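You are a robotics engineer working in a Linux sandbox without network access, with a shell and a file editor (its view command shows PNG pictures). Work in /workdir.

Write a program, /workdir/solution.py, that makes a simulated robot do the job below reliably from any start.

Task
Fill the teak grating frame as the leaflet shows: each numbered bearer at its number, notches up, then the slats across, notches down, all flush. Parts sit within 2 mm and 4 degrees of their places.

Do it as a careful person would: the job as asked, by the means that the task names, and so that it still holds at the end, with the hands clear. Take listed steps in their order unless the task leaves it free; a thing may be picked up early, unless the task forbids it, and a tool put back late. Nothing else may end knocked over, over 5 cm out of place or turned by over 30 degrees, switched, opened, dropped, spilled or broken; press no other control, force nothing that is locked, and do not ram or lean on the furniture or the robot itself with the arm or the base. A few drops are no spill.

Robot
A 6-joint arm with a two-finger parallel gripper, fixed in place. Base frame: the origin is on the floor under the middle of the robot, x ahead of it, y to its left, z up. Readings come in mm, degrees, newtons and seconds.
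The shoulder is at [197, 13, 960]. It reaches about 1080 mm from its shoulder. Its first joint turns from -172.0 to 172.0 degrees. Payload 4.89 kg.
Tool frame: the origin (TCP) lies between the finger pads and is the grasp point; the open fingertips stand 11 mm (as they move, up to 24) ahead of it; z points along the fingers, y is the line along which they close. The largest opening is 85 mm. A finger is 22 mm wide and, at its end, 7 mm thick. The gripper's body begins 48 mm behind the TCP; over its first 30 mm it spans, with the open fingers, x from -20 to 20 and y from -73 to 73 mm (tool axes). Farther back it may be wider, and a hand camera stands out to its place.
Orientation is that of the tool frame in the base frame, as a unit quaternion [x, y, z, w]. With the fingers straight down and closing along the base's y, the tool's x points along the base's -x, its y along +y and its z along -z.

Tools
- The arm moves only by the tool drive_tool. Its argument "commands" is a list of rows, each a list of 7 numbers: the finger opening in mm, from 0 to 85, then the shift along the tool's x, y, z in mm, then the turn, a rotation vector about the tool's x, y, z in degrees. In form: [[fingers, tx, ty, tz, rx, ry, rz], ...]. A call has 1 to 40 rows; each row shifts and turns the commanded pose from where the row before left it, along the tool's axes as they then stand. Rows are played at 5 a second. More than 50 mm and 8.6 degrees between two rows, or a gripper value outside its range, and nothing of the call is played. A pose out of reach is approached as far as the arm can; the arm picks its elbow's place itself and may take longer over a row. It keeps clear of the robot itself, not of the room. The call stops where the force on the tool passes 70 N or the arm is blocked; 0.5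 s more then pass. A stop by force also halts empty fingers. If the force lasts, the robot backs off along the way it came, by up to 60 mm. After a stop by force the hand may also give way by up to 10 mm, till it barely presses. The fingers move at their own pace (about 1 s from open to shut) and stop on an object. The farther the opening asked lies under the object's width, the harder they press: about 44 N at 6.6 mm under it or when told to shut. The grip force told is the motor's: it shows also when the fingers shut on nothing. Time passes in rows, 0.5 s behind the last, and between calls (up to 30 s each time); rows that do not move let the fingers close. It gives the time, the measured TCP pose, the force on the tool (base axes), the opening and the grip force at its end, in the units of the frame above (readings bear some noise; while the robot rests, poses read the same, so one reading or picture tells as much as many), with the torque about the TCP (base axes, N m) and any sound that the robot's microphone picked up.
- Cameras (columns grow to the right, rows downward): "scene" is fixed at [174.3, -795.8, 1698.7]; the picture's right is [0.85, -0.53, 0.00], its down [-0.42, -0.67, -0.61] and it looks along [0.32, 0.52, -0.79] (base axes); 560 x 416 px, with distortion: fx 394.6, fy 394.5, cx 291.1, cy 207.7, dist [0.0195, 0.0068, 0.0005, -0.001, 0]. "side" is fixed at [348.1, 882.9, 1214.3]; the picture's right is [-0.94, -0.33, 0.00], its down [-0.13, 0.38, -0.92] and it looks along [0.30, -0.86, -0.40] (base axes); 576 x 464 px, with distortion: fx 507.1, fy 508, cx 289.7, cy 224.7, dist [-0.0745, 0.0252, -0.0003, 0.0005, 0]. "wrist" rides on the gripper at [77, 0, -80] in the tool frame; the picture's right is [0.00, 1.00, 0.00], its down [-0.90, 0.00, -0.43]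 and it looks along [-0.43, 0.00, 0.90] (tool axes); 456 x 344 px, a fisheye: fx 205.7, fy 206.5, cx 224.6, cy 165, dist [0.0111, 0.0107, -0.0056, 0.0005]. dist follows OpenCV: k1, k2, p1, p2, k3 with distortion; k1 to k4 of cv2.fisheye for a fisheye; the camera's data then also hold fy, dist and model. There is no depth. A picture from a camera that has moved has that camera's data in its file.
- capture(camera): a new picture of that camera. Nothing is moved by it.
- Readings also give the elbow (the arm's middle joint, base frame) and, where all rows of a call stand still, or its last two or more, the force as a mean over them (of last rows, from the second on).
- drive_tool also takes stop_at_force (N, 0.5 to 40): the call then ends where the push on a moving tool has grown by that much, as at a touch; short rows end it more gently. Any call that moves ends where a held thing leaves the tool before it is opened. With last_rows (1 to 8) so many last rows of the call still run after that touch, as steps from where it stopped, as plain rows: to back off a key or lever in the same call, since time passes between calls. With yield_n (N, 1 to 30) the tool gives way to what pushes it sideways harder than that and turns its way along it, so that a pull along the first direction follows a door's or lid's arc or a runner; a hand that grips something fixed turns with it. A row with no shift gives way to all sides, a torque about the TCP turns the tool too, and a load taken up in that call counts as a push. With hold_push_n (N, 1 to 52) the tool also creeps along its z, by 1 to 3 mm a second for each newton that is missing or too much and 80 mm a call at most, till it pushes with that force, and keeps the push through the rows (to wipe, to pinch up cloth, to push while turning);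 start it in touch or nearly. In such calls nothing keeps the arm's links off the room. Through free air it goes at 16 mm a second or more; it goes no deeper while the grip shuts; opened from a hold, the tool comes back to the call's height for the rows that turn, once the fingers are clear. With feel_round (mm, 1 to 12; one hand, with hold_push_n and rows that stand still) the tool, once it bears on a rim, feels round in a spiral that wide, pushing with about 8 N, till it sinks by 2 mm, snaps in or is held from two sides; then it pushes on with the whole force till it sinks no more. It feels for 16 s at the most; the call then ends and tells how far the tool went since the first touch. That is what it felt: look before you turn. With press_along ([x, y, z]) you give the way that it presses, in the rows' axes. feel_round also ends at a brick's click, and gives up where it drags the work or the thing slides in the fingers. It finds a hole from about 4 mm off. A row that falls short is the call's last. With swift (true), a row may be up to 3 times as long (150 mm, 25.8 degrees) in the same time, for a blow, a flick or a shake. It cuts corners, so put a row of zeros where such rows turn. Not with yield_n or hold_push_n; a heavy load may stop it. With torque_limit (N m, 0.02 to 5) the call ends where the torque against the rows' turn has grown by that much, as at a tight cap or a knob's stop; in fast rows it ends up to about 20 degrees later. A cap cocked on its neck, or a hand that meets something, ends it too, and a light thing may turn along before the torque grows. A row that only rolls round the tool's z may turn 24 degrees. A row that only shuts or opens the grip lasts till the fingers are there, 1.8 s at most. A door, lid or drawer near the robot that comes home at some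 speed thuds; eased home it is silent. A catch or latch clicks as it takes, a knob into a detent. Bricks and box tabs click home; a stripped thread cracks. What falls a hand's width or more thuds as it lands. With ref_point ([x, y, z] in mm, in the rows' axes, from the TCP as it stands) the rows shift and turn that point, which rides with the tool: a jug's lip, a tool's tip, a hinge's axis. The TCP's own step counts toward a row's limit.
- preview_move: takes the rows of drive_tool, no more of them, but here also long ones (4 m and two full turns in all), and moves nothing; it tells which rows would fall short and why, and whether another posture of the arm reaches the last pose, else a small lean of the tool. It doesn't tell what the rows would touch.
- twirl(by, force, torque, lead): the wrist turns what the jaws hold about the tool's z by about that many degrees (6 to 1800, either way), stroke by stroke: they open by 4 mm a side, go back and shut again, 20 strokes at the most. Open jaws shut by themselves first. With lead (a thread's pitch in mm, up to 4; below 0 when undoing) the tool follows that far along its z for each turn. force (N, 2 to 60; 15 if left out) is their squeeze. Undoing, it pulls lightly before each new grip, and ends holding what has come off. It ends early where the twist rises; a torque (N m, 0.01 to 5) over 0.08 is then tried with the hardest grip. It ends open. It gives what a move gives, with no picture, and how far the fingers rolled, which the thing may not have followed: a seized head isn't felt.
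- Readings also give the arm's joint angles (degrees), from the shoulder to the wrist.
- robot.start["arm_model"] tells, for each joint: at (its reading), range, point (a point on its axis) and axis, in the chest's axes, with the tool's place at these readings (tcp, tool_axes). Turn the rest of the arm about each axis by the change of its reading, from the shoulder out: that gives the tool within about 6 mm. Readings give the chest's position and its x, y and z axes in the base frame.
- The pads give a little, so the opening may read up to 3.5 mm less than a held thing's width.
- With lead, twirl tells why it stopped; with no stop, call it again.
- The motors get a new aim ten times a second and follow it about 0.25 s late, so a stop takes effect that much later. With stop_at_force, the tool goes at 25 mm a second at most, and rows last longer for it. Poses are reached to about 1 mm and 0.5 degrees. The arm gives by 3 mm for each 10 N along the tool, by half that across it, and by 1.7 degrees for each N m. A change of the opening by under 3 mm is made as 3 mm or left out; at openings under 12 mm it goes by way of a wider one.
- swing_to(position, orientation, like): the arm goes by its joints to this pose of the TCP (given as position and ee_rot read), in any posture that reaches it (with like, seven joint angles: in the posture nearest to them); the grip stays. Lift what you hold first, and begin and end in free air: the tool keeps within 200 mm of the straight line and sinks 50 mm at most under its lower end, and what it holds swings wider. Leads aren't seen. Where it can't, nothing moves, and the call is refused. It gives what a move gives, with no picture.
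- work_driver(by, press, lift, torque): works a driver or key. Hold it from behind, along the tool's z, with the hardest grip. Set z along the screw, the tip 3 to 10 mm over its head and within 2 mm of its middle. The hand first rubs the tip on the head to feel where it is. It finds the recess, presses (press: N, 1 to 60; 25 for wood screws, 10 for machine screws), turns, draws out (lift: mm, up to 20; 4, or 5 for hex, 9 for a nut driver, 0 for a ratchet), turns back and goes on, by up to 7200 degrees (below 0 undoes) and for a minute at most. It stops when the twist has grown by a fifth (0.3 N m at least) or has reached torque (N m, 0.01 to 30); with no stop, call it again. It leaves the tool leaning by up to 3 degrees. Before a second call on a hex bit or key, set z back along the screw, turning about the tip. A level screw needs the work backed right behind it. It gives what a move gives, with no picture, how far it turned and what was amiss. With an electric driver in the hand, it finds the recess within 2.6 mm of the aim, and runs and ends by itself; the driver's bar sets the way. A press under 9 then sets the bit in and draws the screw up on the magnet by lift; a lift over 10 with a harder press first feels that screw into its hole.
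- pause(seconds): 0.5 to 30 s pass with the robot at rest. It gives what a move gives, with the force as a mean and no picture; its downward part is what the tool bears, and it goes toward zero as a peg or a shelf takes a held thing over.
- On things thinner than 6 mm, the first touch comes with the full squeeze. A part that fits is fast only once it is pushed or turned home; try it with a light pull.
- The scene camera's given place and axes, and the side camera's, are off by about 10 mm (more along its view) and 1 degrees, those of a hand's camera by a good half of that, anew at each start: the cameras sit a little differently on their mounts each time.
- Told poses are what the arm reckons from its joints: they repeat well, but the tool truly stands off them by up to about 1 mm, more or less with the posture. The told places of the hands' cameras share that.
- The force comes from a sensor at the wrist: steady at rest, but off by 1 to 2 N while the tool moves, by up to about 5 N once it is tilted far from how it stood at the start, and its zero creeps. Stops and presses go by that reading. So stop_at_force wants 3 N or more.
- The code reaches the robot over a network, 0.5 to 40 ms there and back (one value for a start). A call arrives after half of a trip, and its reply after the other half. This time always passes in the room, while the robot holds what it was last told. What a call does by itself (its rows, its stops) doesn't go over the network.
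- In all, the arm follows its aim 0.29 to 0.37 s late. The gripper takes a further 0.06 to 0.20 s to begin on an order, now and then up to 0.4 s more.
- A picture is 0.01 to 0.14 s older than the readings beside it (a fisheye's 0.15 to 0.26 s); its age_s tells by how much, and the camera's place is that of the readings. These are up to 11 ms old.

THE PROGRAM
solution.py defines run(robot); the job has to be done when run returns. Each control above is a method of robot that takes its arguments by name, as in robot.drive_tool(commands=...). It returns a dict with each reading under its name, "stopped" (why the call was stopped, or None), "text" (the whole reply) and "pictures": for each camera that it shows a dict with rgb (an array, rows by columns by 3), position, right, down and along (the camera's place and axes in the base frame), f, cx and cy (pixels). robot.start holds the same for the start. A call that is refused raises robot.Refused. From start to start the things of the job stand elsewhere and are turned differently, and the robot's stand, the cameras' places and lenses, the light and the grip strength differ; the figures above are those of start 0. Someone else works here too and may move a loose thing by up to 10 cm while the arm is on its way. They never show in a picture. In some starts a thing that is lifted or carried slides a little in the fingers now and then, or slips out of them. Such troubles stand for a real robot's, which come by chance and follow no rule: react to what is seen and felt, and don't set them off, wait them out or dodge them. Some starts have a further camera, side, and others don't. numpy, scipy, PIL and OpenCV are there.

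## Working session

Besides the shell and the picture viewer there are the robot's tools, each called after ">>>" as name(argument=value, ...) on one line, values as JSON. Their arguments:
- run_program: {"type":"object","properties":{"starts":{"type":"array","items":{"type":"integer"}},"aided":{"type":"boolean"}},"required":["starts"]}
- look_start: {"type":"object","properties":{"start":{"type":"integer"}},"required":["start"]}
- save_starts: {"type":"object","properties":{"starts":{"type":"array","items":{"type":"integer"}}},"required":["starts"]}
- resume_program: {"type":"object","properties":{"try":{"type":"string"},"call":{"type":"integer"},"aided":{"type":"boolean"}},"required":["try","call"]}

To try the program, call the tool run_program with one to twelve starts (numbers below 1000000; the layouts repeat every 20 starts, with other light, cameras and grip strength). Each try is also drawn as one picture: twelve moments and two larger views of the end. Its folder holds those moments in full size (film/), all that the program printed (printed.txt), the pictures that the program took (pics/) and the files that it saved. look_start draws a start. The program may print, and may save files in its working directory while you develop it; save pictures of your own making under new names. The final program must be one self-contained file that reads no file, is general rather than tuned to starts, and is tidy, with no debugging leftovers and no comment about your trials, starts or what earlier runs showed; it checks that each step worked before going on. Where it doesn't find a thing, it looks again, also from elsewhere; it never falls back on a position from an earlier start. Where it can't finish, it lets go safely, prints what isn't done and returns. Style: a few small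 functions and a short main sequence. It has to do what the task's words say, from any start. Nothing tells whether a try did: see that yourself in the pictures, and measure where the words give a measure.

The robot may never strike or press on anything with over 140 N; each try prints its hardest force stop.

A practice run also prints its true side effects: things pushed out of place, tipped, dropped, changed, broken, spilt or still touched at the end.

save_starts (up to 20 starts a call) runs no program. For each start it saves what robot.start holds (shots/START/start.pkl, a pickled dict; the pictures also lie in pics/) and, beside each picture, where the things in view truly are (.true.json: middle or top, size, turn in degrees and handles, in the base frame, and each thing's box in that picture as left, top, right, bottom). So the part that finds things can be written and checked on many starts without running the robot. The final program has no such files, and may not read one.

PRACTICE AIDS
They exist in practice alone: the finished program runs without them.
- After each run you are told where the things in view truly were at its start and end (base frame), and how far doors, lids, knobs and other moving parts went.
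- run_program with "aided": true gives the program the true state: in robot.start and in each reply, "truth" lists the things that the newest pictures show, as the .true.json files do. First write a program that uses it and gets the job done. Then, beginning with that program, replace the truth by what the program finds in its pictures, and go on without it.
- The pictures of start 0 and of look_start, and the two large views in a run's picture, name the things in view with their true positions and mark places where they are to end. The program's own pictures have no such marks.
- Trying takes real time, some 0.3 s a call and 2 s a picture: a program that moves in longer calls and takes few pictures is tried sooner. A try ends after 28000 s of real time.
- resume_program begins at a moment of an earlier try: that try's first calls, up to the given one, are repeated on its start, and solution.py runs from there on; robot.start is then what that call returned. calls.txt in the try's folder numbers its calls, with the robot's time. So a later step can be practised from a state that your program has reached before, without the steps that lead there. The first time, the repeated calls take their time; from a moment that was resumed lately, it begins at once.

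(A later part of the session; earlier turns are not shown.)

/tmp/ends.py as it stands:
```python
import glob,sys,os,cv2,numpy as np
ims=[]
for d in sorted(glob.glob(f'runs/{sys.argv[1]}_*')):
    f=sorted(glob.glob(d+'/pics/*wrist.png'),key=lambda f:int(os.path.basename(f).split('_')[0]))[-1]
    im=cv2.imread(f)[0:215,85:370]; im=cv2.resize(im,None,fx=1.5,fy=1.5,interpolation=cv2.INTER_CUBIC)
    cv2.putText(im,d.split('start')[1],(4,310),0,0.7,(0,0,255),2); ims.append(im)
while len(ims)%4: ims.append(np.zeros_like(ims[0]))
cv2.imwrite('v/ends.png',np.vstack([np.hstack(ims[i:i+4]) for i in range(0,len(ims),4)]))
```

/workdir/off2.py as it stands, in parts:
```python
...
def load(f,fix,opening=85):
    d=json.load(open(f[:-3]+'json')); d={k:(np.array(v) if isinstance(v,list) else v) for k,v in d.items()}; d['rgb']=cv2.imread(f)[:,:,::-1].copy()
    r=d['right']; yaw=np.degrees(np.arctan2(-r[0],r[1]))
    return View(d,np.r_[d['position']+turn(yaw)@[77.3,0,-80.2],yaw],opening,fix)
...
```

>>> run_program(starts=[8000,8101,8202,8303,8404,8505,8606,8707,8808,8909], aided=false)

```text
start 8000: the program ran to its end; ended at 714 s after 419 calls; force stops 0; side effects: none; picture: runs/058_start8000/film.png
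truly, at the start (base frame, mm): grating bearer middle [647.0, 232.0, 749.0], turned -1.0 degrees; grating bearer middle [704.0, 382.0, 749.0], turned 174.0 degrees; grating bearer middle [585.0, 130.0, 749.0], turned -6.0 degrees; grating bearer middle [629.0, 273.0, 749.0], turned 0.0 degrees; grating bearer middle [611.0, 189.0, 749.0], turned 1.0 degrees; grating bearer middle [591.0, 323.0, 749.0], turned 1.0 degrees; grating slat middle [519.0, -338.0, 749.0], turned 1.0 degrees; grating slat middle [608.0, -380.0, 749.0], turned 0.0 degrees; grating slat middle [600.0, -420.0, 749.0], turned 0.0 degrees; grating slat middle [538.0, -469.0, 749.0], turned 0.0 degrees; grating slat middle [608.0, -500.0, 749.0], turned 0.0 degrees; grating slat middle [584.0, -544.0, 749.0], turned 0.0 degrees; grating slat middle [589.0, -638.0, 749.0], turned 161.0 degrees
truly, at the end (base frame, mm): grating bearer middle [517.0, -100.0, 758.0], turned 90.0 degrees; grating bearer middle [551.0, -100.0, 758.0], turned -90.0 degrees; grating bearer middle [585.0, -100.0, 758.0], turned 90.0 degrees; grating bearer middle [619.0, -100.0, 758.0], turned 90.0 degrees; grating bearer middle [653.0, -100.0, 758.0], turned 90.0 degrees; grating bearer middle [687.0, -100.0, 758.0], turned 90.0 degrees; grating slat middle [602.0, 2.0, 758.0], turned 0.0 degrees; grating slat middle [602.0, -32.0, 758.0], turned 0.0 degrees; grating slat middle [602.0, -66.0, 758.0], turned 0.0 degrees; grating slat middle [602.0, -100.0, 758.0], turned 0.0 degrees; grating slat middle [602.0, -202.0, 758.0], turned 0.0 degrees; grating slat middle [602.0, -134.0, 758.0], turned 0.0 degrees; grating slat middle [602.0, -168.0, 758.0], turned -180.0 degrees; leaflet middle [970.0, -95.0, 873.0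], turned -92.0 degrees

start 8101: the program ran to its end; ended at 579 s after 370 calls; force stops 0; side effects: none; picture: runs/058_start8101/film.png
truly, at the start (base frame, mm): grating bearer middle [737.0, 225.0, 749.0], turned 4.0 degrees; grating bearer middle [760.0, 394.0, 749.0], turned -2.0 degrees; grating bearer middle [773.0, 123.0, 749.0], turned 1.0 degrees; grating bearer middle [747.0, 271.0, 749.0], turned -1.0 degrees; grating bearer middle [719.0, 169.0, 749.0], turned -3.0 degrees; grating bearer middle [892.0, 327.0, 749.0], turned -9.0 degrees; grating slat middle [685.0, -339.0, 749.0], turned -1.0 degrees; grating slat middle [769.0, -378.0, 749.0], turned 0.0 degrees; grating slat middle [762.0, -413.0, 749.0], turned 1.0 degrees; grating slat middle [795.0, -457.0, 749.0], turned 3.0 degrees; grating slat middle [758.0, -500.0, 749.0], turned 0.0 degrees; grating slat middle [750.0, -537.0, 749.0], turned 1.0 degrees; grating slat middle [798.0, -620.0, 749.0], turned -14.0 degrees
truly, at the end (base frame, mm): grating bearer middle [667.0, -100.0, 758.0], turned 90.0 degrees; grating bearer middle [701.0, -100.0, 758.0], turned 90.0 degrees; grating bearer middle [735.0, -100.0, 758.0], turned 90.0 degrees; grating bearer middle [769.0, -100.0, 758.0], turned 90.0 degrees; grating bearer middle [803.0, -100.0, 758.0], turned 90.0 degrees; grating bearer middle [837.0, -100.0, 758.0], turned 90.0 degrees; grating slat middle [752.0, 2.0, 758.0], turned 0.0 degrees; grating slat middle [752.0, -32.0, 758.0], turned 0.0 degrees; grating slat middle [752.0, -66.0, 758.0], turned 0.0 degrees; grating slat middle [753.0, -100.0, 758.0], turned 0.0 degrees; grating slat middle [752.0, -134.0, 758.0], turned 0.0 degrees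; grating slat middle [752.0, -168.0, 758.0], turned 0.0 degrees; grating slat middle [752.0, -202.0, 758.0], turned 0.0 degrees; leaflet middle [1121.0, -137.0, 873.0], turned -96.0 degrees

start 8202: the program ran to its end; ended at 644 s after 393 calls; force stops 0; side effects: none; picture: runs/058_start8202/film.png
truly, at the start (base frame, mm): grating bearer middle [680.0, 424.0, 749.0], turned 0.0 degrees; grating bearer middle [712.0, 563.0, 749.0], turned 0.0 degrees; grating bearer middle [749.0, 331.0, 749.0], turned -7.0 degrees; grating bearer middle [690.0, 473.0, 749.0], turned -1.0 degrees; grating bearer middle [695.0, 383.0, 749.0], turned -1.0 degrees; grating bearer middle [691.0, 520.0, 749.0], turned -1.0 degrees; grating slat middle [664.0, -141.0, 749.0], turned -3.0 degrees; grating slat middle [708.0, -180.0, 749.0], turned 0.0 degrees; grating slat middle [785.0, -213.0, 749.0], turned -1.0 degrees; grating slat middle [735.0, -259.0, 749.0], turned 0.0 degrees; grating slat middle [708.0, -300.0, 749.0], turned 0.0 degrees; grating slat middle [661.0, -359.0, 749.0], turned 10.0 degrees; grating slat middle [683.0, -438.0, 749.0], turned 11.0 degrees
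truly, at the end (base frame, mm): grating bearer middle [617.0, 100.0, 758.0], turned 90.0 degrees; grating bearer middle [651.0, 100.0, 758.0], turned 90.0 degrees; grating bearer middle [685.0, 100.0, 758.0], turned 90.0 degrees; grating bearer middle [719.0, 100.0, 758.0], turned 90.0 degrees; grating bearer middle [753.0, 100.0, 758.0], turned 90.0 degrees; grating bearer middle [787.0, 100.0, 758.0], turned 90.0 degrees; grating slat middle [702.0, 202.0, 758.0], turned 0.0 degrees; grating slat middle [702.0, 168.0, 758.0], turned 0.0 degrees; grating slat middle [702.0, 134.0, 758.0], turned 0.0 degrees; grating slat middle [702.0, 100.0, 758.0], turned 0.0 degrees; grating slat middle [702.0, 66.0, 758.0], turned 0.0 degrees; grating slat middle [702.0, 32.0, 758.0], turned 0.0 degrees; grating slat middle [702.0, -2.0, 758.0], turned 0.0 degrees; leaflet middle [1082.0, 222.0, 873.0], turned -82.0 degrees

start 8303: the program ran to its end; ended at 623 s after 375 calls; force stops 0; side effects: none; picture: runs/058_start8303/film.png
truly, at the start (base frame, mm): grating bearer middle [639.0, 382.0, 749.0], turned -1.0 degrees; grating bearer middle [696.0, 531.0, 749.0], turned 7.0 degrees; grating bearer middle [609.0, 267.0, 749.0], turned 0.0 degrees; grating bearer middle [655.0, 422.0, 749.0], turned -2.0 degrees; grating bearer middle [599.0, 319.0, 749.0], turned 6.0 degrees; grating bearer middle [658.0, 481.0, 749.0], turned 0.0 degrees; grating slat middle [600.0, -170.0, 749.0], turned 4.0 degrees; grating slat middle [645.0, -228.0, 749.0], turned -1.0 degrees; grating slat middle [661.0, -271.0, 749.0], turned 4.0 degrees; grating slat middle [642.0, -310.0, 749.0], turned 0.0 degrees; grating slat middle [655.0, -346.0, 749.0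], turned -1.0 degrees; grating slat middle [659.0, -380.0, 749.0], turned 0.0 degrees; grating slat middle [700.0, -461.0, 749.0], turned 160.0 degrees
truly, at the end (base frame, mm): grating bearer middle [567.0, 50.0, 758.0], turned 90.0 degrees; grating bearer middle [601.0, 50.0, 758.0], turned 90.0 degrees; grating bearer middle [635.0, 50.0, 758.0], turned 90.0 degrees; grating bearer middle [669.0, 50.0, 758.0], turned 90.0 degrees; grating bearer middle [703.0, 50.0, 758.0], turned 90.0 degrees; grating bearer middle [737.0, 50.0, 758.0], turned 90.0 degrees; grating slat middle [652.0, 152.0, 758.0], turned 0.0 degrees; grating slat middle [652.0, 118.0, 758.0], turned 0.0 degrees; grating slat middle [652.0, 84.0, 758.0], turned 0.0 degrees; grating slat middle [652.0, 50.0, 758.0], turned 0.0 degrees; grating slat middle [652.0, 16.0, 758.0], turned 0.0 degrees; grating slat middle [652.0, -18.0, 758.0], turned 0.0 degrees; grating slat middle [652.0, -52.0, 758.0], turned 180.0 degrees; leaflet middle [944.0, 134.0, 873.0], turned -85.0 degrees

start 8404: the program ran to its end; ended at 659 s after 395 calls; force stops 0; side effects: none; picture: runs/058_start8404/film.png
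truly, at the start (base frame, mm): grating bearer middle [790.0, 366.0, 749.0], turned 0.0 degrees; grating bearer middle [748.0, 573.0, 749.0], turned 162.0 degrees; grating bearer middle [722.0, 273.0, 749.0], turned 2.0 degrees; grating bearer middle [731.0, 418.0, 749.0], turned 3.0 degrees; grating bearer middle [735.0, 322.0, 749.0], turned 0.0 degrees; grating bearer middle [645.0, 468.0, 749.0], turned -4.0 degrees; grating slat middle [704.0, -176.0, 749.0], turned 7.0 degrees; grating slat middle [649.0, -230.0, 749.0], turned 0.0 degrees; grating slat middle [703.0, -270.0, 749.0], turned 1.0 degrees; grating slat middle [702.0, -308.0, 749.0], turned 2.0 degrees; grating slat middle [670.0, -355.0, 749.0], turned 2.0 degrees; grating slat middle [645.0, -403.0, 749.0], turned 2.0 degrees; grating slat middle [672.0, -480.0, 749.0], turned 1.0 degrees
truly, at the end (base frame, mm): grating bearer middle [617.0, 50.0, 758.0], turned 90.0 degrees; grating bearer middle [651.0, 50.0, 758.0], turned -90.0 degrees; grating bearer middle [685.0, 49.0, 758.0], turned 90.0 degrees; grating bearer middle [719.0, 50.0, 758.0], turned 90.0 degrees; grating bearer middle [753.0, 50.0, 758.0], turned 90.0 degrees; grating bearer middle [787.0, 50.0, 758.0], turned 90.0 degrees; grating slat middle [702.0, 152.0, 758.0], turned 0.0 degrees; grating slat middle [702.0, 118.0, 758.0], turned 0.0 degrees; grating slat middle [702.0, 84.0, 758.0], turned 0.0 degrees; grating slat middle [702.0, 50.0, 758.0], turned 0.0 degrees; grating slat middle [702.0, 16.0, 758.0], turned 0.0 degrees; grating slat middle [702.0, -18.0, 758.0], turned 0.0 degrees; grating slat middle [702.0, -52.0, 758.0], turned 0.0 degrees; leaflet middle [1071.0, 32.0, 873.0], turned -74.0 degrees

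start 8505: the program ran to its end; ended at 631 s after 395 calls; force stops 0; side effects: none; picture: runs/058_start8505/film.png
truly, at the start (base frame, mm): grating bearer middle [703.0, 283.0, 749.0], turned -2.0 degrees; grating bearer middle [822.0, 416.0, 749.0], turned 173.0 degrees; grating bearer middle [774.0, 170.0, 749.0], turned -5.0 degrees; grating bearer middle [652.0, 319.0, 749.0], turned 0.0 degrees; grating bearer middle [734.0, 235.0, 749.0], turned -4.0 degrees; grating bearer middle [652.0, 359.0, 749.0], turned -178.0 degrees; grating slat middle [721.0, -284.0, 749.0], turned -4.0 degrees; grating slat middle [660.0, -334.0, 749.0], turned 3.0 degrees; grating slat middle [650.0, -370.0, 749.0], turned 0.0 degrees; grating slat middle [620.0, -412.0, 749.0], turned -3.0 degrees; grating slat middle [658.0, -450.0, 749.0], turned 0.0 degrees; grating slat middle [741.0, -491.0, 749.0], turned -3.0 degrees; grating slat middle [685.0, -619.0, 749.0], turned -6.0 degrees
truly, at the end (base frame, mm): grating bearer middle [567.0, -50.0, 758.0], turned 90.0 degrees; grating bearer middle [601.0, -50.0, 758.0], turned -90.0 degrees; grating bearer middle [635.0, -51.0, 758.0], turned 90.0 degrees; grating bearer middle [669.0, -50.0, 758.0], turned 90.0 degrees; grating bearer middle [703.0, -50.0, 758.0], turned 90.0 degrees; grating bearer middle [737.0, -50.0, 758.0], turned -90.0 degrees; grating slat middle [652.0, 51.0, 758.0], turned 0.0 degrees; grating slat middle [652.0, 18.0, 758.0], turned 0.0 degrees; grating slat middle [652.0, -16.0, 758.0], turned 0.0 degrees; grating slat middle [652.0, -50.0, 758.0], turned 0.0 degrees; grating slat middle [652.0, -84.0, 758.0], turned 0.0 degrees; grating slat middle [652.0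, -118.0, 758.0], turned 0.0 degrees; grating slat middle [652.0, -152.0, 758.0], turned 0.0 degrees; leaflet middle [997.0, -124.0, 873.0], turned -91.0 degrees

start 8606: the program ran to its end; ended at 551 s after 366 calls; force stops 0; side effects: none; picture: runs/058_start8606/film.png
truly, at the start (base frame, mm): grating bearer middle [647.0, 273.0, 749.0], turned 1.0 degrees; grating bearer middle [681.0, 423.0, 749.0], turned -179.0 degrees; grating bearer middle [629.0, 184.0, 749.0], turned -4.0 degrees; grating bearer middle [711.0, 314.0, 749.0], turned -179.0 degrees; grating bearer middle [667.0, 227.0, 749.0], turned -1.0 degrees; grating bearer middle [637.0, 356.0, 749.0], turned -1.0 degrees; grating slat middle [657.0, -282.0, 749.0], turned -3.0 degrees; grating slat middle [602.0, -327.0, 749.0], turned -1.0 degrees; grating slat middle [642.0, -373.0, 749.0], turned -3.0 degrees; grating slat middle [657.0, -414.0, 749.0], turned 0.0 degrees; grating slat middle [595.0, -453.0, 749.0], turned 3.0 degrees; grating slat middle [650.0, -490.0, 749.0], turned 0.0 degrees; grating slat middle [630.0, -623.0, 749.0], turned -47.0 degrees
truly, at the end (base frame, mm): grating bearer middle [567.0, -50.0, 758.0], turned 90.0 degrees; grating bearer middle [601.0, -50.0, 758.0], turned -90.0 degrees; grating bearer middle [635.0, -50.0, 758.0], turned 90.0 degrees; grating bearer middle [669.0, -50.0, 758.0], turned -90.0 degrees; grating bearer middle [703.0, -50.0, 758.0], turned 90.0 degrees; grating bearer middle [737.0, -50.0, 758.0], turned 90.0 degrees; grating slat middle [652.0, 52.0, 758.0], turned 0.0 degrees; grating slat middle [652.0, 18.0, 758.0], turned 0.0 degrees; grating slat middle [652.0, -17.0, 758.0], turned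 0.0 degrees; grating slat middle [652.0, -50.0, 758.0], turned 0.0 degrees; grating slat middle [652.0, -85.0, 758.0], turned 0.0 degrees; grating slat middle [652.0, -118.0, 758.0], turned 0.0 degrees; grating slat middle [652.0, -152.0, 758.0], turned 0.0 degrees; leaflet middle [969.0, -130.0, 873.0], turned -87.0 degrees

start 8707: the program ran to its end; ended at 615 s after 385 calls; force stops 0; side effects: none; picture: runs/058_start8707/film.png
truly, at the start (base frame, mm): grating bearer middle [747.0, 379.0, 749.0], turned 1.0 degrees; grating bearer middle [726.0, 527.0, 749.0], turned 10.0 degrees; grating bearer middle [802.0, 292.0, 749.0], turned 4.0 degrees; grating bearer middle [794.0, 430.0, 749.0], turned 0.0 degrees; grating bearer middle [752.0, 333.0, 749.0], turned 0.0 degrees; grating bearer middle [752.0, 462.0, 749.0], turned 0.0 degrees; grating slat middle [813.0, -190.0, 749.0], turned 2.0 degrees; grating slat middle [758.0, -230.0, 749.0], turned 0.0 degrees; grating slat middle [745.0, -262.0, 749.0], turned 1.0 degrees; grating slat middle [741.0, -315.0, 749.0], turned 1.0 degrees; grating slat middle [758.0, -350.0, 749.0], turned 0.0 degrees; grating slat middle [806.0, -412.0, 749.0], turned -3.0 degrees; grating slat middle [814.0, -496.0, 749.0], turned 174.0 degrees
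truly, at the end (base frame, mm): grating bearer middle [667.0, 50.0, 758.0], turned 90.0 degrees; grating bearer middle [701.0, 50.0, 758.0], turned 90.0 degrees; grating bearer middle [735.0, 50.0, 758.0], turned 90.0 degrees; grating bearer middle [769.0, 50.0, 758.0], turned 90.0 degrees; grating bearer middle [803.0, 50.0, 758.0], turned 90.0 degrees; grating bearer middle [837.0, 50.0, 758.0], turned 90.0 degrees; grating slat middle [752.0, 152.0, 758.0], turned 0.0 degrees; grating slat middle [752.0, 118.0, 758.0], turned 0.0 degrees; grating slat middle [752.0, 84.0, 758.0], turned 0.0 degrees; grating slat middle [752.0, 50.0, 758.0], turned 0.0 degrees; grating slat middle [752.0, 16.0, 758.0], turned 0.0 degrees; grating slat middle [752.0, -18.0, 758.0], turned 0.0 degrees; grating slat middle [752.0, -52.0, 758.0], turned 180.0 degrees; leaflet middle [1108.0, -74.0, 873.0], turned -108.0 degrees

start 8808: the program ran to its end; ended at 568 s after 368 calls; force stops 0; side effects: none; picture: runs/058_start8808/film.png
truly, at the start (base frame, mm): grating bearer middle [635.0, 279.0, 749.0], turned -4.0 degrees; grating bearer middle [626.0, 437.0, 749.0], turned 16.0 degrees; grating bearer middle [611.0, 187.0, 749.0], turned 0.0 degrees; grating bearer middle [652.0, 319.0, 749.0], turned 0.0 degrees; grating bearer middle [630.0, 230.0, 749.0], turned 4.0 degrees; grating bearer middle [652.0, 362.0, 749.0], turned 0.0 degrees; grating slat middle [623.0, -275.0, 749.0], turned 6.0 degrees; grating slat middle [658.0, -330.0, 749.0], turned 0.0 degrees; grating slat middle [635.0, -378.0, 749.0], turned 0.0 degrees; grating slat middle [699.0, -414.0, 749.0], turned 0.0 degrees; grating slat middle [647.0, -455.0, 749.0],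 turned 0.0 degrees; grating slat middle [650.0, -490.0, 749.0], turned 0.0 degrees; grating slat middle [621.0, -610.0, 749.0], turned -19.0 degrees
truly, at the end (base frame, mm): grating bearer middle [567.0, -50.0, 758.0], turned 90.0 degrees; grating bearer middle [601.0, -50.0, 758.0], turned 90.0 degrees; grating bearer middle [635.0, -50.0, 758.0], turned 90.0 degrees; grating bearer middle [669.0, -50.0, 758.0], turned 90.0 degrees; grating bearer middle [703.0, -50.0, 758.0], turned 90.0 degrees; grating bearer middle [737.0, -50.0, 758.0], turned 90.0 degrees; grating slat middle [652.0, 52.0, 758.0], turned 0.0 degrees; grating slat middle [652.0, 18.0, 758.0], turned 0.0 degrees; grating slat middle [652.0, -16.0, 758.0], turned 0.0 degrees; grating slat middle [652.0, -50.0, 758.0], turned 0.0 degrees; grating slat middle [652.0, -84.0, 758.0], turned 0.0 degrees; grating slat middle [652.0, -118.0, 758.0], turned 0.0 degrees; grating slat middle [652.0, -152.0, 758.0], turned 0.0 degrees; leaflet middle [931.0, -70.0, 873.0], turned -86.0 degrees

start 8909: the program ran to its end; ended at 841 s after 506 calls; force stops 0; side effects: none; picture: runs/058_start8909/film.png
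truly, at the start (base frame, mm): grating bearer middle [652.0, 222.0, 749.0], turned -2.0 degrees; grating bearer middle [622.0, 407.0, 749.0], turned 162.0 degrees; grating bearer middle [676.0, 140.0, 749.0], turned 5.0 degrees; grating bearer middle [650.0, 273.0, 749.0], turned 2.0 degrees; grating bearer middle [652.0, 183.0, 749.0], turned 0.0 degrees; grating bearer middle [628.0, 320.0, 749.0], turned 4.0 degrees; grating slat middle [701.0, -328.0, 749.0], turned 3.0 degrees; grating slat middle [754.0, -369.0, 749.0], turned 0.0 degrees; grating slat middle [641.0, -408.0, 749.0], turned 0.0 degrees; grating slat middle [590.0, -457.0, 749.0], turned 2.0 degrees; grating slat middle [688.0, -506.0, 749.0], turned 1.0 degrees; grating slat middle [622.0, -576.0, 749.0], turned -9.0 degrees; grating slat middle [716.0, -702.0, 749.0], turned 177.0 degrees
truly, at the end (base frame, mm): grating bearer middle [567.0, -100.0, 758.0], turned 90.0 degrees; grating bearer middle [601.0, -100.0, 758.0], turned -90.0 degrees; grating bearer middle [635.0, -100.0, 758.0], turned 90.0 degrees; grating bearer middle [669.0, -100.0, 758.0], turned 90.0 degrees; grating bearer middle [703.0, -100.0, 758.0], turned 90.0 degrees; grating bearer middle [737.0, -100.0, 758.0], turned 90.0 degrees; grating slat middle [652.0, 2.0, 758.0], turned 0.0 degrees; grating slat middle [652.0, -32.0, 758.0], turned 0.0 degrees; grating slat middle [652.0, -66.0, 758.0], turned 0.0 degrees; grating slat middle [652.0, -100.0, 758.0], turned 0.0 degrees; grating slat middle [652.0, -134.0, 758.0], turned 0.0 degrees; grating slat middle [652.0, -168.0, 758.0], turned 0.0 degrees; grating slat middle [652.0, -203.0, 758.0], turned 180.0 degrees; leaflet middle [1018.0, -106.0, 873.0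], turned -96.0 degrees
```

```bash
cd /workdir && cmp final_v058.py solution.py && cmp runs/058_start8000/solution.py solution.py && echo same; ls runs | tail -3; for d in runs/058_*; do echo -n "$d:[$(cat $d/printed.txt)] "; done; echo; [ -f /tmp/ends.py ] && python3 /tmp/ends.py 058 && echo drawn
```

```text
same
058_start8707
058_start8808
058_start8909
runs/058_start8000:[] runs/058_start8101:[] runs/058_start8202:[] runs/058_start8303:[] runs/058_start8404:[] runs/058_start8505:[] runs/058_start8606:[] runs/058_start8707:[] runs/058_start8808:[] runs/058_start8909:[] 
drawn
```

View /workdir/v/ends.png

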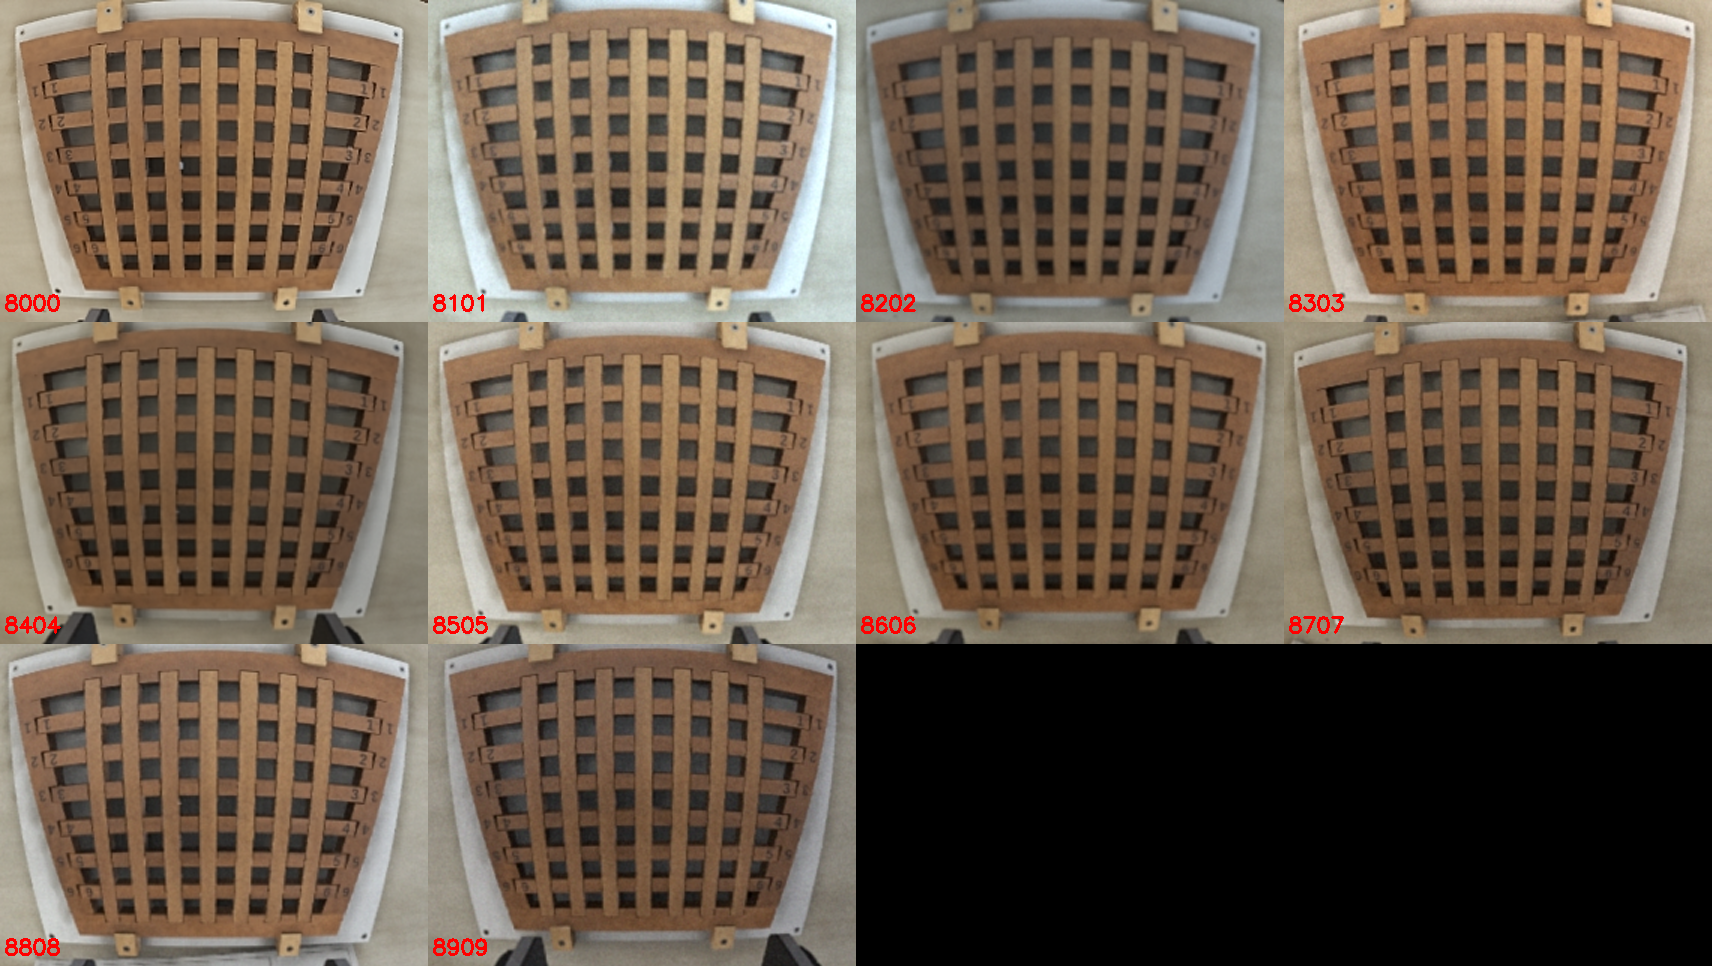

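>>> run_program(starts=[9010,9111,9212,9313,9414,9515,9616,9717,9818,9919], aided=false)

```text
start 9010: the program ran to its end; ended at 605 s after 390 calls; force stops 0; side effects: none; picture: runs/059_start9010/film.png
truly, at the start (base frame, mm): grating bearer middle [659.0, 333.0, 749.0], turned -1.0 degrees; grating bearer middle [769.0, 487.0, 749.0], turned -9.0 degrees; grating bearer middle [688.0, 239.0, 749.0], turned 4.0 degrees; grating bearer middle [648.0, 369.0, 749.0], turned -1.0 degrees; grating bearer middle [692.0, 288.0, 749.0], turned -1.0 degrees; grating bearer middle [592.0, 423.0, 749.0], turned -1.0 degrees; grating slat middle [697.0, -237.0, 749.0], turned -3.0 degrees; grating slat middle [723.0, -285.0, 749.0], turned 1.0 degrees; grating slat middle [657.0, -320.0, 749.0], turned 0.0 degrees; grating slat middle [677.0, -363.0, 749.0], turned 2.0 degrees; grating slat middle [658.0, -400.0, 749.0], turned 0.0 degrees; grating slat middle [647.0, -477.0, 749.0], turned 6.0 degrees; grating slat middle [647.0, -575.0, 749.0], turned 160.0 degrees
truly, at the end (base frame, mm): grating bearer middle [567.0, 0.0, 758.0], turned 90.0 degrees; grating bearer middle [601.0, 0.0, 758.0], turned 90.0 degrees; grating bearer middle [635.0, -1.0, 758.0], turned 90.0 degrees; grating bearer middle [669.0, 0.0, 758.0], turned 90.0 degrees; grating bearer middle [703.0, 0.0, 758.0], turned 90.0 degrees; grating bearer middle [737.0, 0.0, 758.0], turned 90.0 degrees; grating slat middle [652.0, 102.0, 758.0], turned 0.0 degrees; grating slat middle [652.0, 68.0, 758.0], turned 0.0 degrees; grating slat middle [652.0, 34.0, 758.0], turned 0.0 degrees; grating slat middle [652.0, 0.0, 758.0], turned 0.0 degrees; grating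 slat middle [652.0, -34.0, 758.0], turned 0.0 degrees; grating slat middle [652.0, -68.0, 758.0], turned 0.0 degrees; grating slat middle [652.0, -102.0, 758.0], turned -180.0 degrees; leaflet middle [1053.0, -62.0, 873.0], turned -88.0 degrees

start 9111: the program ran to its end; ended at 637 s after 411 calls; force stops 0; side effects: none; picture: runs/059_start9111/film.png
truly, at the start (base frame, mm): grating bearer middle [729.0, 322.0, 749.0], turned -179.0 degrees; grating bearer middle [620.0, 502.0, 749.0], turned 15.0 degrees; grating bearer middle [668.0, 226.0, 749.0], turned 0.0 degrees; grating bearer middle [666.0, 367.0, 749.0], turned 0.0 degrees; grating bearer middle [686.0, 271.0, 749.0], turned 1.0 degrees; grating bearer middle [619.0, 411.0, 749.0], turned 6.0 degrees; grating slat middle [806.0, -230.0, 749.0], turned 175.0 degrees; grating slat middle [670.0, -277.0, 749.0], turned 1.0 degrees; grating slat middle [623.0, -320.0, 749.0], turned -1.0 degrees; grating slat middle [604.0, -354.0, 749.0], turned 180.0 degrees; grating slat middle [670.0, -400.0, 749.0], turned 4.0 degrees; grating slat middle [647.0, -454.0, 749.0], turned -4.0 degrees; grating slat middle [630.0, -504.0, 749.0], turned 176.0 degrees
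truly, at the end (base frame, mm): grating bearer middle [567.0, 0.0, 758.0], turned -90.0 degrees; grating bearer middle [601.0, 0.0, 758.0], turned 90.0 degrees; grating bearer middle [635.0, 0.0, 758.0], turned 90.0 degrees; grating bearer middle [669.0, 0.0, 758.0], turned 90.0 degrees; grating bearer middle [703.0, 0.0, 758.0], turned 90.0 degrees; grating bearer middle [737.0, 0.0, 758.0], turned 90.0 degrees; grating slat middle [652.0, 102.0, 758.0], turned 180.0 degrees; grating slat middle [652.0, 68.0, 758.0], turned 0.0 degrees; grating slat middle [652.0, 34.0, 758.0], turned 0.0 degrees; grating slat middle [652.0, 0.0, 758.0], turned -180.0 degrees; grating slat middle [652.0, -34.0, 758.0], turned 0.0 degrees; grating slat middle [652.0, -68.0, 758.0], turned 0.0 degrees; grating slat middle [652.0, -102.0, 758.0], turned -180.0 degrees; leaflet middle [1047.0, 3.0, 873.0], turned -92.0 degrees

start 9212: the program ran to its end; ended at 593 s after 374 calls; force stops 0; side effects: none; picture: runs/059_start9212/film.png
truly, at the start (base frame, mm): grating bearer middle [601.0, 271.0, 749.0], turned -1.0 degrees; grating bearer middle [684.0, 478.0, 749.0], turned -165.0 degrees; grating bearer middle [598.0, 185.0, 749.0], turned 7.0 degrees; grating bearer middle [593.0, 316.0, 749.0], turned -4.0 degrees; grating bearer middle [602.0, 233.0, 749.0], turned 0.0 degrees; grating bearer middle [592.0, 375.0, 749.0], turned 0.0 degrees; grating slat middle [565.0, -282.0, 749.0], turned -7.0 degrees; grating slat middle [610.0, -338.0, 749.0], turned 0.0 degrees; grating slat middle [599.0, -373.0, 749.0], turned -1.0 degrees; grating slat middle [608.0, -408.0, 749.0], turned -1.0 degrees; grating slat middle [608.0, -450.0, 749.0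], turned 0.0 degrees; grating slat middle [661.0, -499.0, 749.0], turned 8.0 degrees; grating slat middle [596.0, -597.0, 749.0], turned -11.0 degrees
truly, at the end (base frame, mm): grating bearer middle [517.0, -50.0, 758.0], turned 90.0 degrees; grating bearer middle [551.0, -50.0, 758.0], turned -90.0 degrees; grating bearer middle [585.0, -50.0, 758.0], turned 90.0 degrees; grating bearer middle [619.0, -50.0, 758.0], turned 90.0 degrees; grating bearer middle [653.0, -50.0, 758.0], turned 90.0 degrees; grating bearer middle [687.0, -50.0, 758.0], turned 90.0 degrees; grating slat middle [602.0, 52.0, 758.0], turned 0.0 degrees; grating slat middle [602.0, 18.0, 758.0], turned 0.0 degrees; grating slat middle [602.0, -16.0, 758.0], turned 0.0 degrees; grating slat middle [602.0, -50.0, 758.0], turned 0.0 degrees; grating slat middle [602.0, -84.0, 758.0], turned 0.0 degrees; grating slat middle [602.0, -118.0, 758.0], turned 0.0 degrees; grating slat middle [602.0, -152.0, 758.0], turned 0.0 degrees; leaflet middle [934.0, -162.0, 873.0], turned -78.0 degrees

start 9313: the program ran to its end; ended at 611 s after 387 calls; force stops 0; side effects: none; picture: runs/059_start9313/film.png
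truly, at the start (base frame, mm): grating bearer middle [652.0, 276.0, 749.0], turned 0.0 degrees; grating bearer middle [691.0, 428.0, 749.0], turned 7.0 degrees; grating bearer middle [712.0, 203.0, 749.0], turned 0.0 degrees; grating bearer middle [655.0, 317.0, 749.0], turned -2.0 degrees; grating bearer middle [604.0, 241.0, 749.0], turned -1.0 degrees; grating bearer middle [671.0, 359.0, 749.0], turned -2.0 degrees; grating slat middle [660.0, -300.0, 749.0], turned 0.0 degrees; grating slat middle [658.0, -330.0, 749.0], turned 0.0 degrees; grating slat middle [669.0, -375.0, 749.0], turned -1.0 degrees; grating slat middle [652.0, -414.0, 749.0], turned 0.0 degrees; grating slat middle [658.0, -450.0, 749.0], turned 0.0 degrees; grating slat middle [704.0, -514.0, 749.0], turned 1.0 degrees; grating slat middle [736.0, -589.0, 749.0], turned -178.0 degrees
truly, at the end (base frame, mm): grating bearer middle [567.0, -50.0, 758.0], turned 90.0 degrees; grating bearer middle [601.0, -50.0, 758.0], turned 90.0 degrees; grating bearer middle [635.0, -50.0, 758.0], turned 90.0 degrees; grating bearer middle [669.0, -50.0, 758.0], turned 90.0 degrees; grating bearer middle [703.0, -50.0, 758.0], turned 90.0 degrees; grating bearer middle [737.0, -50.0, 758.0], turned 90.0 degrees; grating slat middle [652.0, 52.0, 758.0], turned 0.0 degrees; grating slat middle [652.0, 18.0, 758.0], turned 0.0 degrees; grating slat middle [652.0, -16.0, 758.0], turned 0.0 degrees; grating slat middle [652.0, -50.0, 758.0], turned 0.0 degrees; grating slat middle [653.0, -84.0, 758.0], turned 0.0 degrees; grating slat middle [652.0, -118.0, 758.0], turned 0.0 degrees; grating slat middle [652.0, -152.0, 758.0], turned -180.0 degrees; leaflet middle [1002.0, -39.0, 873.0], turned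 -82.0 degrees

start 9414: the program ran to its end; ended at 661 s after 415 calls; force stops 0; side effects: none; picture: runs/059_start9414/film.png
truly, at the start (base frame, mm): grating bearer middle [758.0, 433.0, 749.0], turned -1.0 degrees; grating bearer middle [780.0, 595.0, 749.0], turned -10.0 degrees; grating bearer middle [739.0, 327.0, 749.0], turned -3.0 degrees; grating bearer middle [830.0, 470.0, 749.0], turned 1.0 degrees; grating bearer middle [709.0, 377.0, 749.0], turned -5.0 degrees; grating bearer middle [744.0, 528.0, 749.0], turned 4.0 degrees; grating slat middle [804.0, -131.0, 749.0], turned -9.0 degrees; grating slat middle [758.0, -180.0, 749.0], turned 0.0 degrees; grating slat middle [751.0, -226.0, 749.0], turned 0.0 degrees; grating slat middle [821.0, -269.0, 749.0], turned 180.0 degrees; grating slat middle [767.0, -327.0, 749.0], turned 2.0 degrees; grating slat middle [938.0, -404.0, 749.0], turned 179.0 degrees; grating slat middle [698.0, -497.0, 749.0], turned -180.0 degrees
truly, at the end (base frame, mm): grating bearer middle [667.0, 100.0, 758.0], turned 90.0 degrees; grating bearer middle [701.0, 100.0, 758.0], turned 90.0 degrees; grating bearer middle [735.0, 99.0, 758.0], turned 90.0 degrees; grating bearer middle [769.0, 100.0, 758.0], turned 90.0 degrees; grating bearer middle [803.0, 100.0, 758.0], turned 90.0 degrees; grating bearer middle [837.0, 100.0, 758.0], turned 90.0 degrees; grating slat middle [752.0, 202.0, 758.0], turned 0.0 degrees; grating slat middle [752.0, 168.0, 758.0], turned 0.0 degrees; grating slat middle [752.0, 134.0, 758.0], turned 0.0 degrees; grating slat middle [752.0, 100.0, 758.0], turned -180.0 degrees; grating slat middle [752.0, 66.0, 758.0], turned 0.0 degrees; grating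 slat middle [752.0, 32.0, 758.0], turned -180.0 degrees; grating slat middle [752.0, -2.0, 758.0], turned 180.0 degrees; leaflet middle [1083.0, 154.0, 873.0], turned -108.0 degrees

start 9515: the program ran to its end; ended at 554 s after 358 calls; force stops 0; side effects: none; picture: runs/059_start9515/film.png
truly, at the start (base frame, mm): grating bearer middle [614.0, 321.0, 749.0], turned 2.0 degrees; grating bearer middle [640.0, 485.0, 749.0], turned -175.0 degrees; grating bearer middle [591.0, 236.0, 749.0], turned 1.0 degrees; grating bearer middle [634.0, 366.0, 749.0], turned 0.0 degrees; grating bearer middle [602.0, 283.0, 749.0], turned 0.0 degrees; grating bearer middle [615.0, 411.0, 749.0], turned -3.0 degrees; grating slat middle [610.0, -232.0, 749.0], turned 8.0 degrees; grating slat middle [654.0, -281.0, 749.0], turned 1.0 degrees; grating slat middle [616.0, -321.0, 749.0], turned 3.0 degrees; grating slat middle [592.0, -360.0, 749.0], turned 0.0 degrees; grating slat middle [609.0, -393.0, 749.0], turned 2.0 degrees; grating slat middle [613.0, -469.0, 749.0], turned 1.0 degrees; grating slat middle [641.0, -569.0, 749.0], turned -146.0 degrees
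truly, at the end (base frame, mm): grating bearer middle [517.0, 0.0, 758.0], turned 90.0 degrees; grating bearer middle [551.0, 0.0, 758.0], turned -90.0 degrees; grating bearer middle [585.0, 0.0, 758.0], turned 90.0 degrees; grating bearer middle [619.0, 0.0, 758.0], turned 90.0 degrees; grating bearer middle [653.0, 0.0, 758.0], turned 90.0 degrees; grating bearer middle [687.0, 0.0, 758.0], turned 90.0 degrees; grating slat middle [602.0, 102.0, 758.0], turned 0.0 degrees; grating slat middle [602.0, 68.0, 758.0], turned 0.0 degrees; grating slat middle [602.0, 34.0, 758.0], turned 0.0 degrees; grating slat middle [602.0, 0.0, 758.0], turned 0.0 degrees; grating slat middle [602.0, -34.0, 758.0], turned 0.0 degrees; grating slat middle [602.0, -68.0, 758.0], turned 0.0 degrees; grating slat middle [602.0, -102.0, 758.0], turned 180.0 degrees; leaflet middle [952.0, 59.0, 873.0], turned -74.0 degrees

start 9616: the program ran to its end; ended at 740 s after 447 calls; force stops 0; side effects: none; picture: runs/059_start9616/film.png
truly, at the start (base frame, mm): grating bearer middle [725.0, 417.0, 749.0], turned 0.0 degrees; grating bearer middle [802.0, 573.0, 749.0], turned 173.0 degrees; grating bearer middle [687.0, 340.0, 749.0], turned -1.0 degrees; grating bearer middle [702.0, 461.0, 749.0], turned 5.0 degrees; grating bearer middle [702.0, 383.0, 749.0], turned 0.0 degrees; grating bearer middle [719.0, 509.0, 749.0], turned 0.0 degrees; grating slat middle [695.0, -117.0, 749.0], turned 2.0 degrees; grating slat middle [680.0, -172.0, 749.0], turned 7.0 degrees; grating slat middle [767.0, -219.0, 749.0], turned 0.0 degrees; grating slat middle [644.0, -257.0, 749.0], turned 1.0 degrees; grating slat middle [679.0, -296.0, 749.0], turned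 -1.0 degrees; grating slat middle [693.0, -342.0, 749.0], turned 2.0 degrees; grating slat middle [646.0, -455.0, 749.0], turned -174.0 degrees
truly, at the end (base frame, mm): grating bearer middle [617.0, 100.0, 758.0], turned 90.0 degrees; grating bearer middle [651.0, 100.0, 758.0], turned -90.0 degrees; grating bearer middle [685.0, 100.0, 758.0], turned 90.0 degrees; grating bearer middle [719.0, 100.0, 758.0], turned 90.0 degrees; grating bearer middle [753.0, 100.0, 758.0], turned 90.0 degrees; grating bearer middle [787.0, 100.0, 758.0], turned 90.0 degrees; grating slat middle [702.0, 202.0, 758.0], turned 0.0 degrees; grating slat middle [702.0, 168.0, 758.0], turned 0.0 degrees; grating slat middle [702.0, 134.0, 758.0], turned 0.0 degrees; grating slat middle [702.0, 99.0, 758.0], turned 0.0 degrees; grating slat middle [702.0, 66.0, 758.0], turned 0.0 degrees; grating slat middle [702.0, 32.0, 758.0], turned 0.0 degrees; grating slat middle [702.0, -2.0, 758.0], turned 180.0 degrees; leaflet middle [1064.0, -22.0, 873.0], turned -90.0 degrees

start 9717: the program ran to its end; ended at 652 s after 409 calls; force stops 0; side effects: none; picture: runs/059_start9717/film.png
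truly, at the start (base frame, mm): grating bearer middle [619.0, 279.0, 749.0], turned -1.0 degrees; grating bearer middle [641.0, 411.0, 749.0], turned -2.0 degrees; grating bearer middle [655.0, 186.0, 749.0], turned 1.0 degrees; grating bearer middle [647.0, 322.0, 749.0], turned -4.0 degrees; grating bearer middle [603.0, 234.0, 749.0], turned -1.0 degrees; grating bearer middle [645.0, 371.0, 749.0], turned -1.0 degrees; grating slat middle [687.0, -272.0, 749.0], turned -2.0 degrees; grating slat middle [616.0, -329.0, 749.0], turned -3.0 degrees; grating slat middle [647.0, -370.0, 749.0], turned 1.0 degrees; grating slat middle [655.0, -413.0, 749.0], turned 3.0 degrees; grating slat middle [658.0, -450.0, 749.0], turned 0.0 degrees; grating slat middle [655.0, -483.0, 749.0], turned -1.0 degrees; grating slat middle [621.0, -622.0, 749.0], turned 117.0 degrees
truly, at the end (base frame, mm): grating bearer middle [567.0, -50.0, 758.0], turned 90.0 degrees; grating bearer middle [601.0, -50.0, 758.0], turned 90.0 degrees; grating bearer middle [635.0, -50.0, 758.0], turned 90.0 degrees; grating bearer middle [669.0, -50.0, 758.0], turned 90.0 degrees; grating bearer middle [703.0, -50.0, 758.0], turned 90.0 degrees; grating bearer middle [737.0, -50.0, 758.0], turned 90.0 degrees; grating slat middle [652.0, 52.0, 758.0], turned 0.0 degrees; grating slat middle [652.0, 18.0, 758.0], turned 0.0 degrees; grating slat middle [652.0, -16.0, 758.0], turned 0.0 degrees; grating slat middle [652.0, -50.0, 758.0], turned 0.0 degrees; grating slat middle [652.0, -84.0, 758.0], turned 0.0 degrees; grating slat middle [652.0, -118.0, 758.0], turned 0.0 degrees; grating slat middle [652.0, -152.0, 758.0], turned 180.0 degrees; leaflet middle [971.0, 75.0, 873.0], turned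 -99.0 degrees

start 9818: the program ran to its end; ended at 583 s after 362 calls; force stops 0; side effects: none; picture: runs/059_start9818/film.png
truly, at the start (base frame, mm): grating bearer middle [720.0, 383.0, 749.0], turned 0.0 degrees; grating bearer middle [777.0, 550.0, 749.0], turned 10.0 degrees; grating bearer middle [668.0, 274.0, 749.0], turned 4.0 degrees; grating bearer middle [702.0, 419.0, 749.0], turned 0.0 degrees; grating bearer middle [696.0, 325.0, 749.0], turned 0.0 degrees; grating bearer middle [697.0, 481.0, 749.0], turned 1.0 degrees; grating slat middle [669.0, -185.0, 749.0], turned 2.0 degrees; grating slat middle [738.0, -234.0, 749.0], turned -179.0 degrees; grating slat middle [700.0, -270.0, 749.0], turned 0.0 degrees; grating slat middle [652.0, -310.0, 749.0], turned -2.0 degrees; grating slat middle [687.0, -349.0, 749.0], turned -3.0 degrees; grating slat middle [694.0, -398.0, 749.0], turned -1.0 degrees; grating slat middle [661.0, -449.0, 749.0], turned 2.0 degrees
truly, at the end (base frame, mm): grating bearer middle [617.0, 50.0, 758.0], turned 90.0 degrees; grating bearer middle [651.0, 50.0, 758.0], turned 90.0 degrees; grating bearer middle [685.0, 50.0, 758.0], turned 90.0 degrees; grating bearer middle [719.0, 50.0, 758.0], turned 90.0 degrees; grating bearer middle [753.0, 50.0, 758.0], turned 90.0 degrees; grating bearer middle [787.0, 50.0, 758.0], turned 90.0 degrees; grating slat middle [702.0, 152.0, 758.0], turned 0.0 degrees; grating slat middle [702.0, 118.0, 758.0], turned -180.0 degrees; grating slat middle [702.0, 84.0, 758.0], turned 0.0 degrees; grating slat middle [702.0, 50.0, 758.0], turned 0.0 degrees; grating slat middle [702.0, 16.0, 758.0], turned 0.0 degrees; grating slat middle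 [702.0, -18.0, 758.0], turned 0.0 degrees; grating slat middle [702.0, -52.0, 758.0], turned 0.0 degrees; leaflet middle [1033.0, 61.0, 873.0], turned -78.0 degrees

start 9919: the program ran to its end; ended at 612 s after 376 calls; force stops 0; side effects: none; picture: runs/059_start9919/film.png
truly, at the start (base frame, mm): grating bearer middle [685.0, 378.0, 749.0], turned -1.0 degrees; grating bearer middle [629.0, 554.0, 749.0], turned -4.0 degrees; grating bearer middle [698.0, 286.0, 749.0], turned 5.0 degrees; grating bearer middle [637.0, 413.0, 749.0], turned 1.0 degrees; grating bearer middle [629.0, 334.0, 749.0], turned 1.0 degrees; grating bearer middle [709.0, 503.0, 749.0], turned 3.0 degrees; grating slat middle [604.0, -188.0, 749.0], turned 1.0 degrees; grating slat middle [717.0, -224.0, 749.0], turned -1.0 degrees; grating slat middle [720.0, -267.0, 749.0], turned -178.0 degrees; grating slat middle [643.0, -305.0, 749.0], turned 0.0 degrees; grating slat middle [687.0, -351.0, 749.0], turned -1.0 degrees; grating slat middle [658.0, -398.0, 749.0], turned 1.0 degrees; grating slat middle [609.0, -543.0, 749.0], turned -20.0 degrees
truly, at the end (base frame, mm): grating bearer middle [567.0, 50.0, 758.0], turned 90.0 degrees; grating bearer middle [601.0, 50.0, 758.0], turned 90.0 degrees; grating bearer middle [635.0, 50.0, 758.0], turned 90.0 degrees; grating bearer middle [669.0, 50.0, 758.0], turned 90.0 degrees; grating bearer middle [703.0, 50.0, 758.0], turned 90.0 degrees; grating bearer middle [737.0, 50.0, 758.0], turned 90.0 degrees; grating slat middle [652.0, 152.0, 758.0], turned 0.0 degrees; grating slat middle [652.0, 118.0, 758.0], turned 0.0 degrees; grating slat middle [652.0, 84.0, 758.0], turned 180.0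 degrees; grating slat middle [652.0, 50.0, 758.0], turned 0.0 degrees; grating slat middle [652.0, 16.0, 758.0], turned 0.0 degrees; grating slat middle [652.0, -18.0, 758.0], turned 0.0 degrees; grating slat middle [652.0, -52.0, 758.0], turned 0.0 degrees; leaflet middle [1017.0, 44.0, 873.0], turned -77.0 degrees
```

```bash
cd /workdir && cmp final_v058.py solution.py && cmp runs/059_start9919/solution.py solution.py && echo same; cat runs/059_*/printed.txt | wc -c; python3 /tmp/ends.py 059; cat > /tmp/slips.py <<'E'
import glob,json,os
for d in sorted(glob.glob('runs/05[89]_*')):
    fs=sorted(glob.glob(d+'/pics/*wrist.json'),key=lambda f:int(os.path.basename(f).split('_')[0]))[1:]
    z=[json.load(open(f))['position'][2]-847 for f in fs]
    calls=[l.split() for l in open(d+'/calls.txt') if l[0].isdigit()]
    cap=[i for i,c in enumerate(calls) if c[3]=='capture']
    assert len(cap)==len(fs)
    ev=[]
    for i in range(11,len(z)-2):
        if abs(z[i]-240)<8 and abs(z[i+1]-160)<8 and abs(z[i+2]-120)<8:
            t=[float(c[1]) for c in calls[cap[i-1]:cap[i]]]
            ev.append((round(z[i-1]),len(t)-1,[round(b-a) for a,b in zip(t,t[1:])] if z[i-1]<100 else ''))
    if ev: print(d[5:],ev)
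E
python3 /tmp/slips.py
```

```text
same
0
058_start8000 [(34, 7, [1, 2, 2, 1, 0, 2, 1])]
058_start8202 [(25, 3, [1, 2, 1])]
058_start8505 [(35, 7, [1, 1, 1, 1, 4, 2, 1])]
058_start8707 [(24, 3, [1, 2, 1])]
058_start8909 [(26, 8, [1, 2, 1, 1, 3, 1, 2, 1]), (121, 25, ''), (25, 7, [1, 2, 1, 1, 1, 2, 1]), (34, 3, [1, 2, 1]), (35, 14, [1, 1, 1, 1, 1, 1, 1, 4, 1, 6, 1, 1, 2, 1])]
059_start9010 [(33, 7, [1, 1, 2, 1, 3, 2, 1])]
059_start9111 [(26, 7, [1, 2, 1, 1, 1, 2, 1]), (26, 3, [1, 2, 1])]
059_start9313 [(25, 3, [1, 2, 1])]
059_start9414 [(34, 12, [1, 1, 1, 2, 1, 4, 1, 6, 1, 1, 2, 1])]
059_start9616 [(26, 10, [1, 1, 1, 1, 2, 2, 1, 1, 2, 1]), (120, 21, ''), (120, 5, '')]
059_start9717 [(26, 3, [1, 2, 1])]
```

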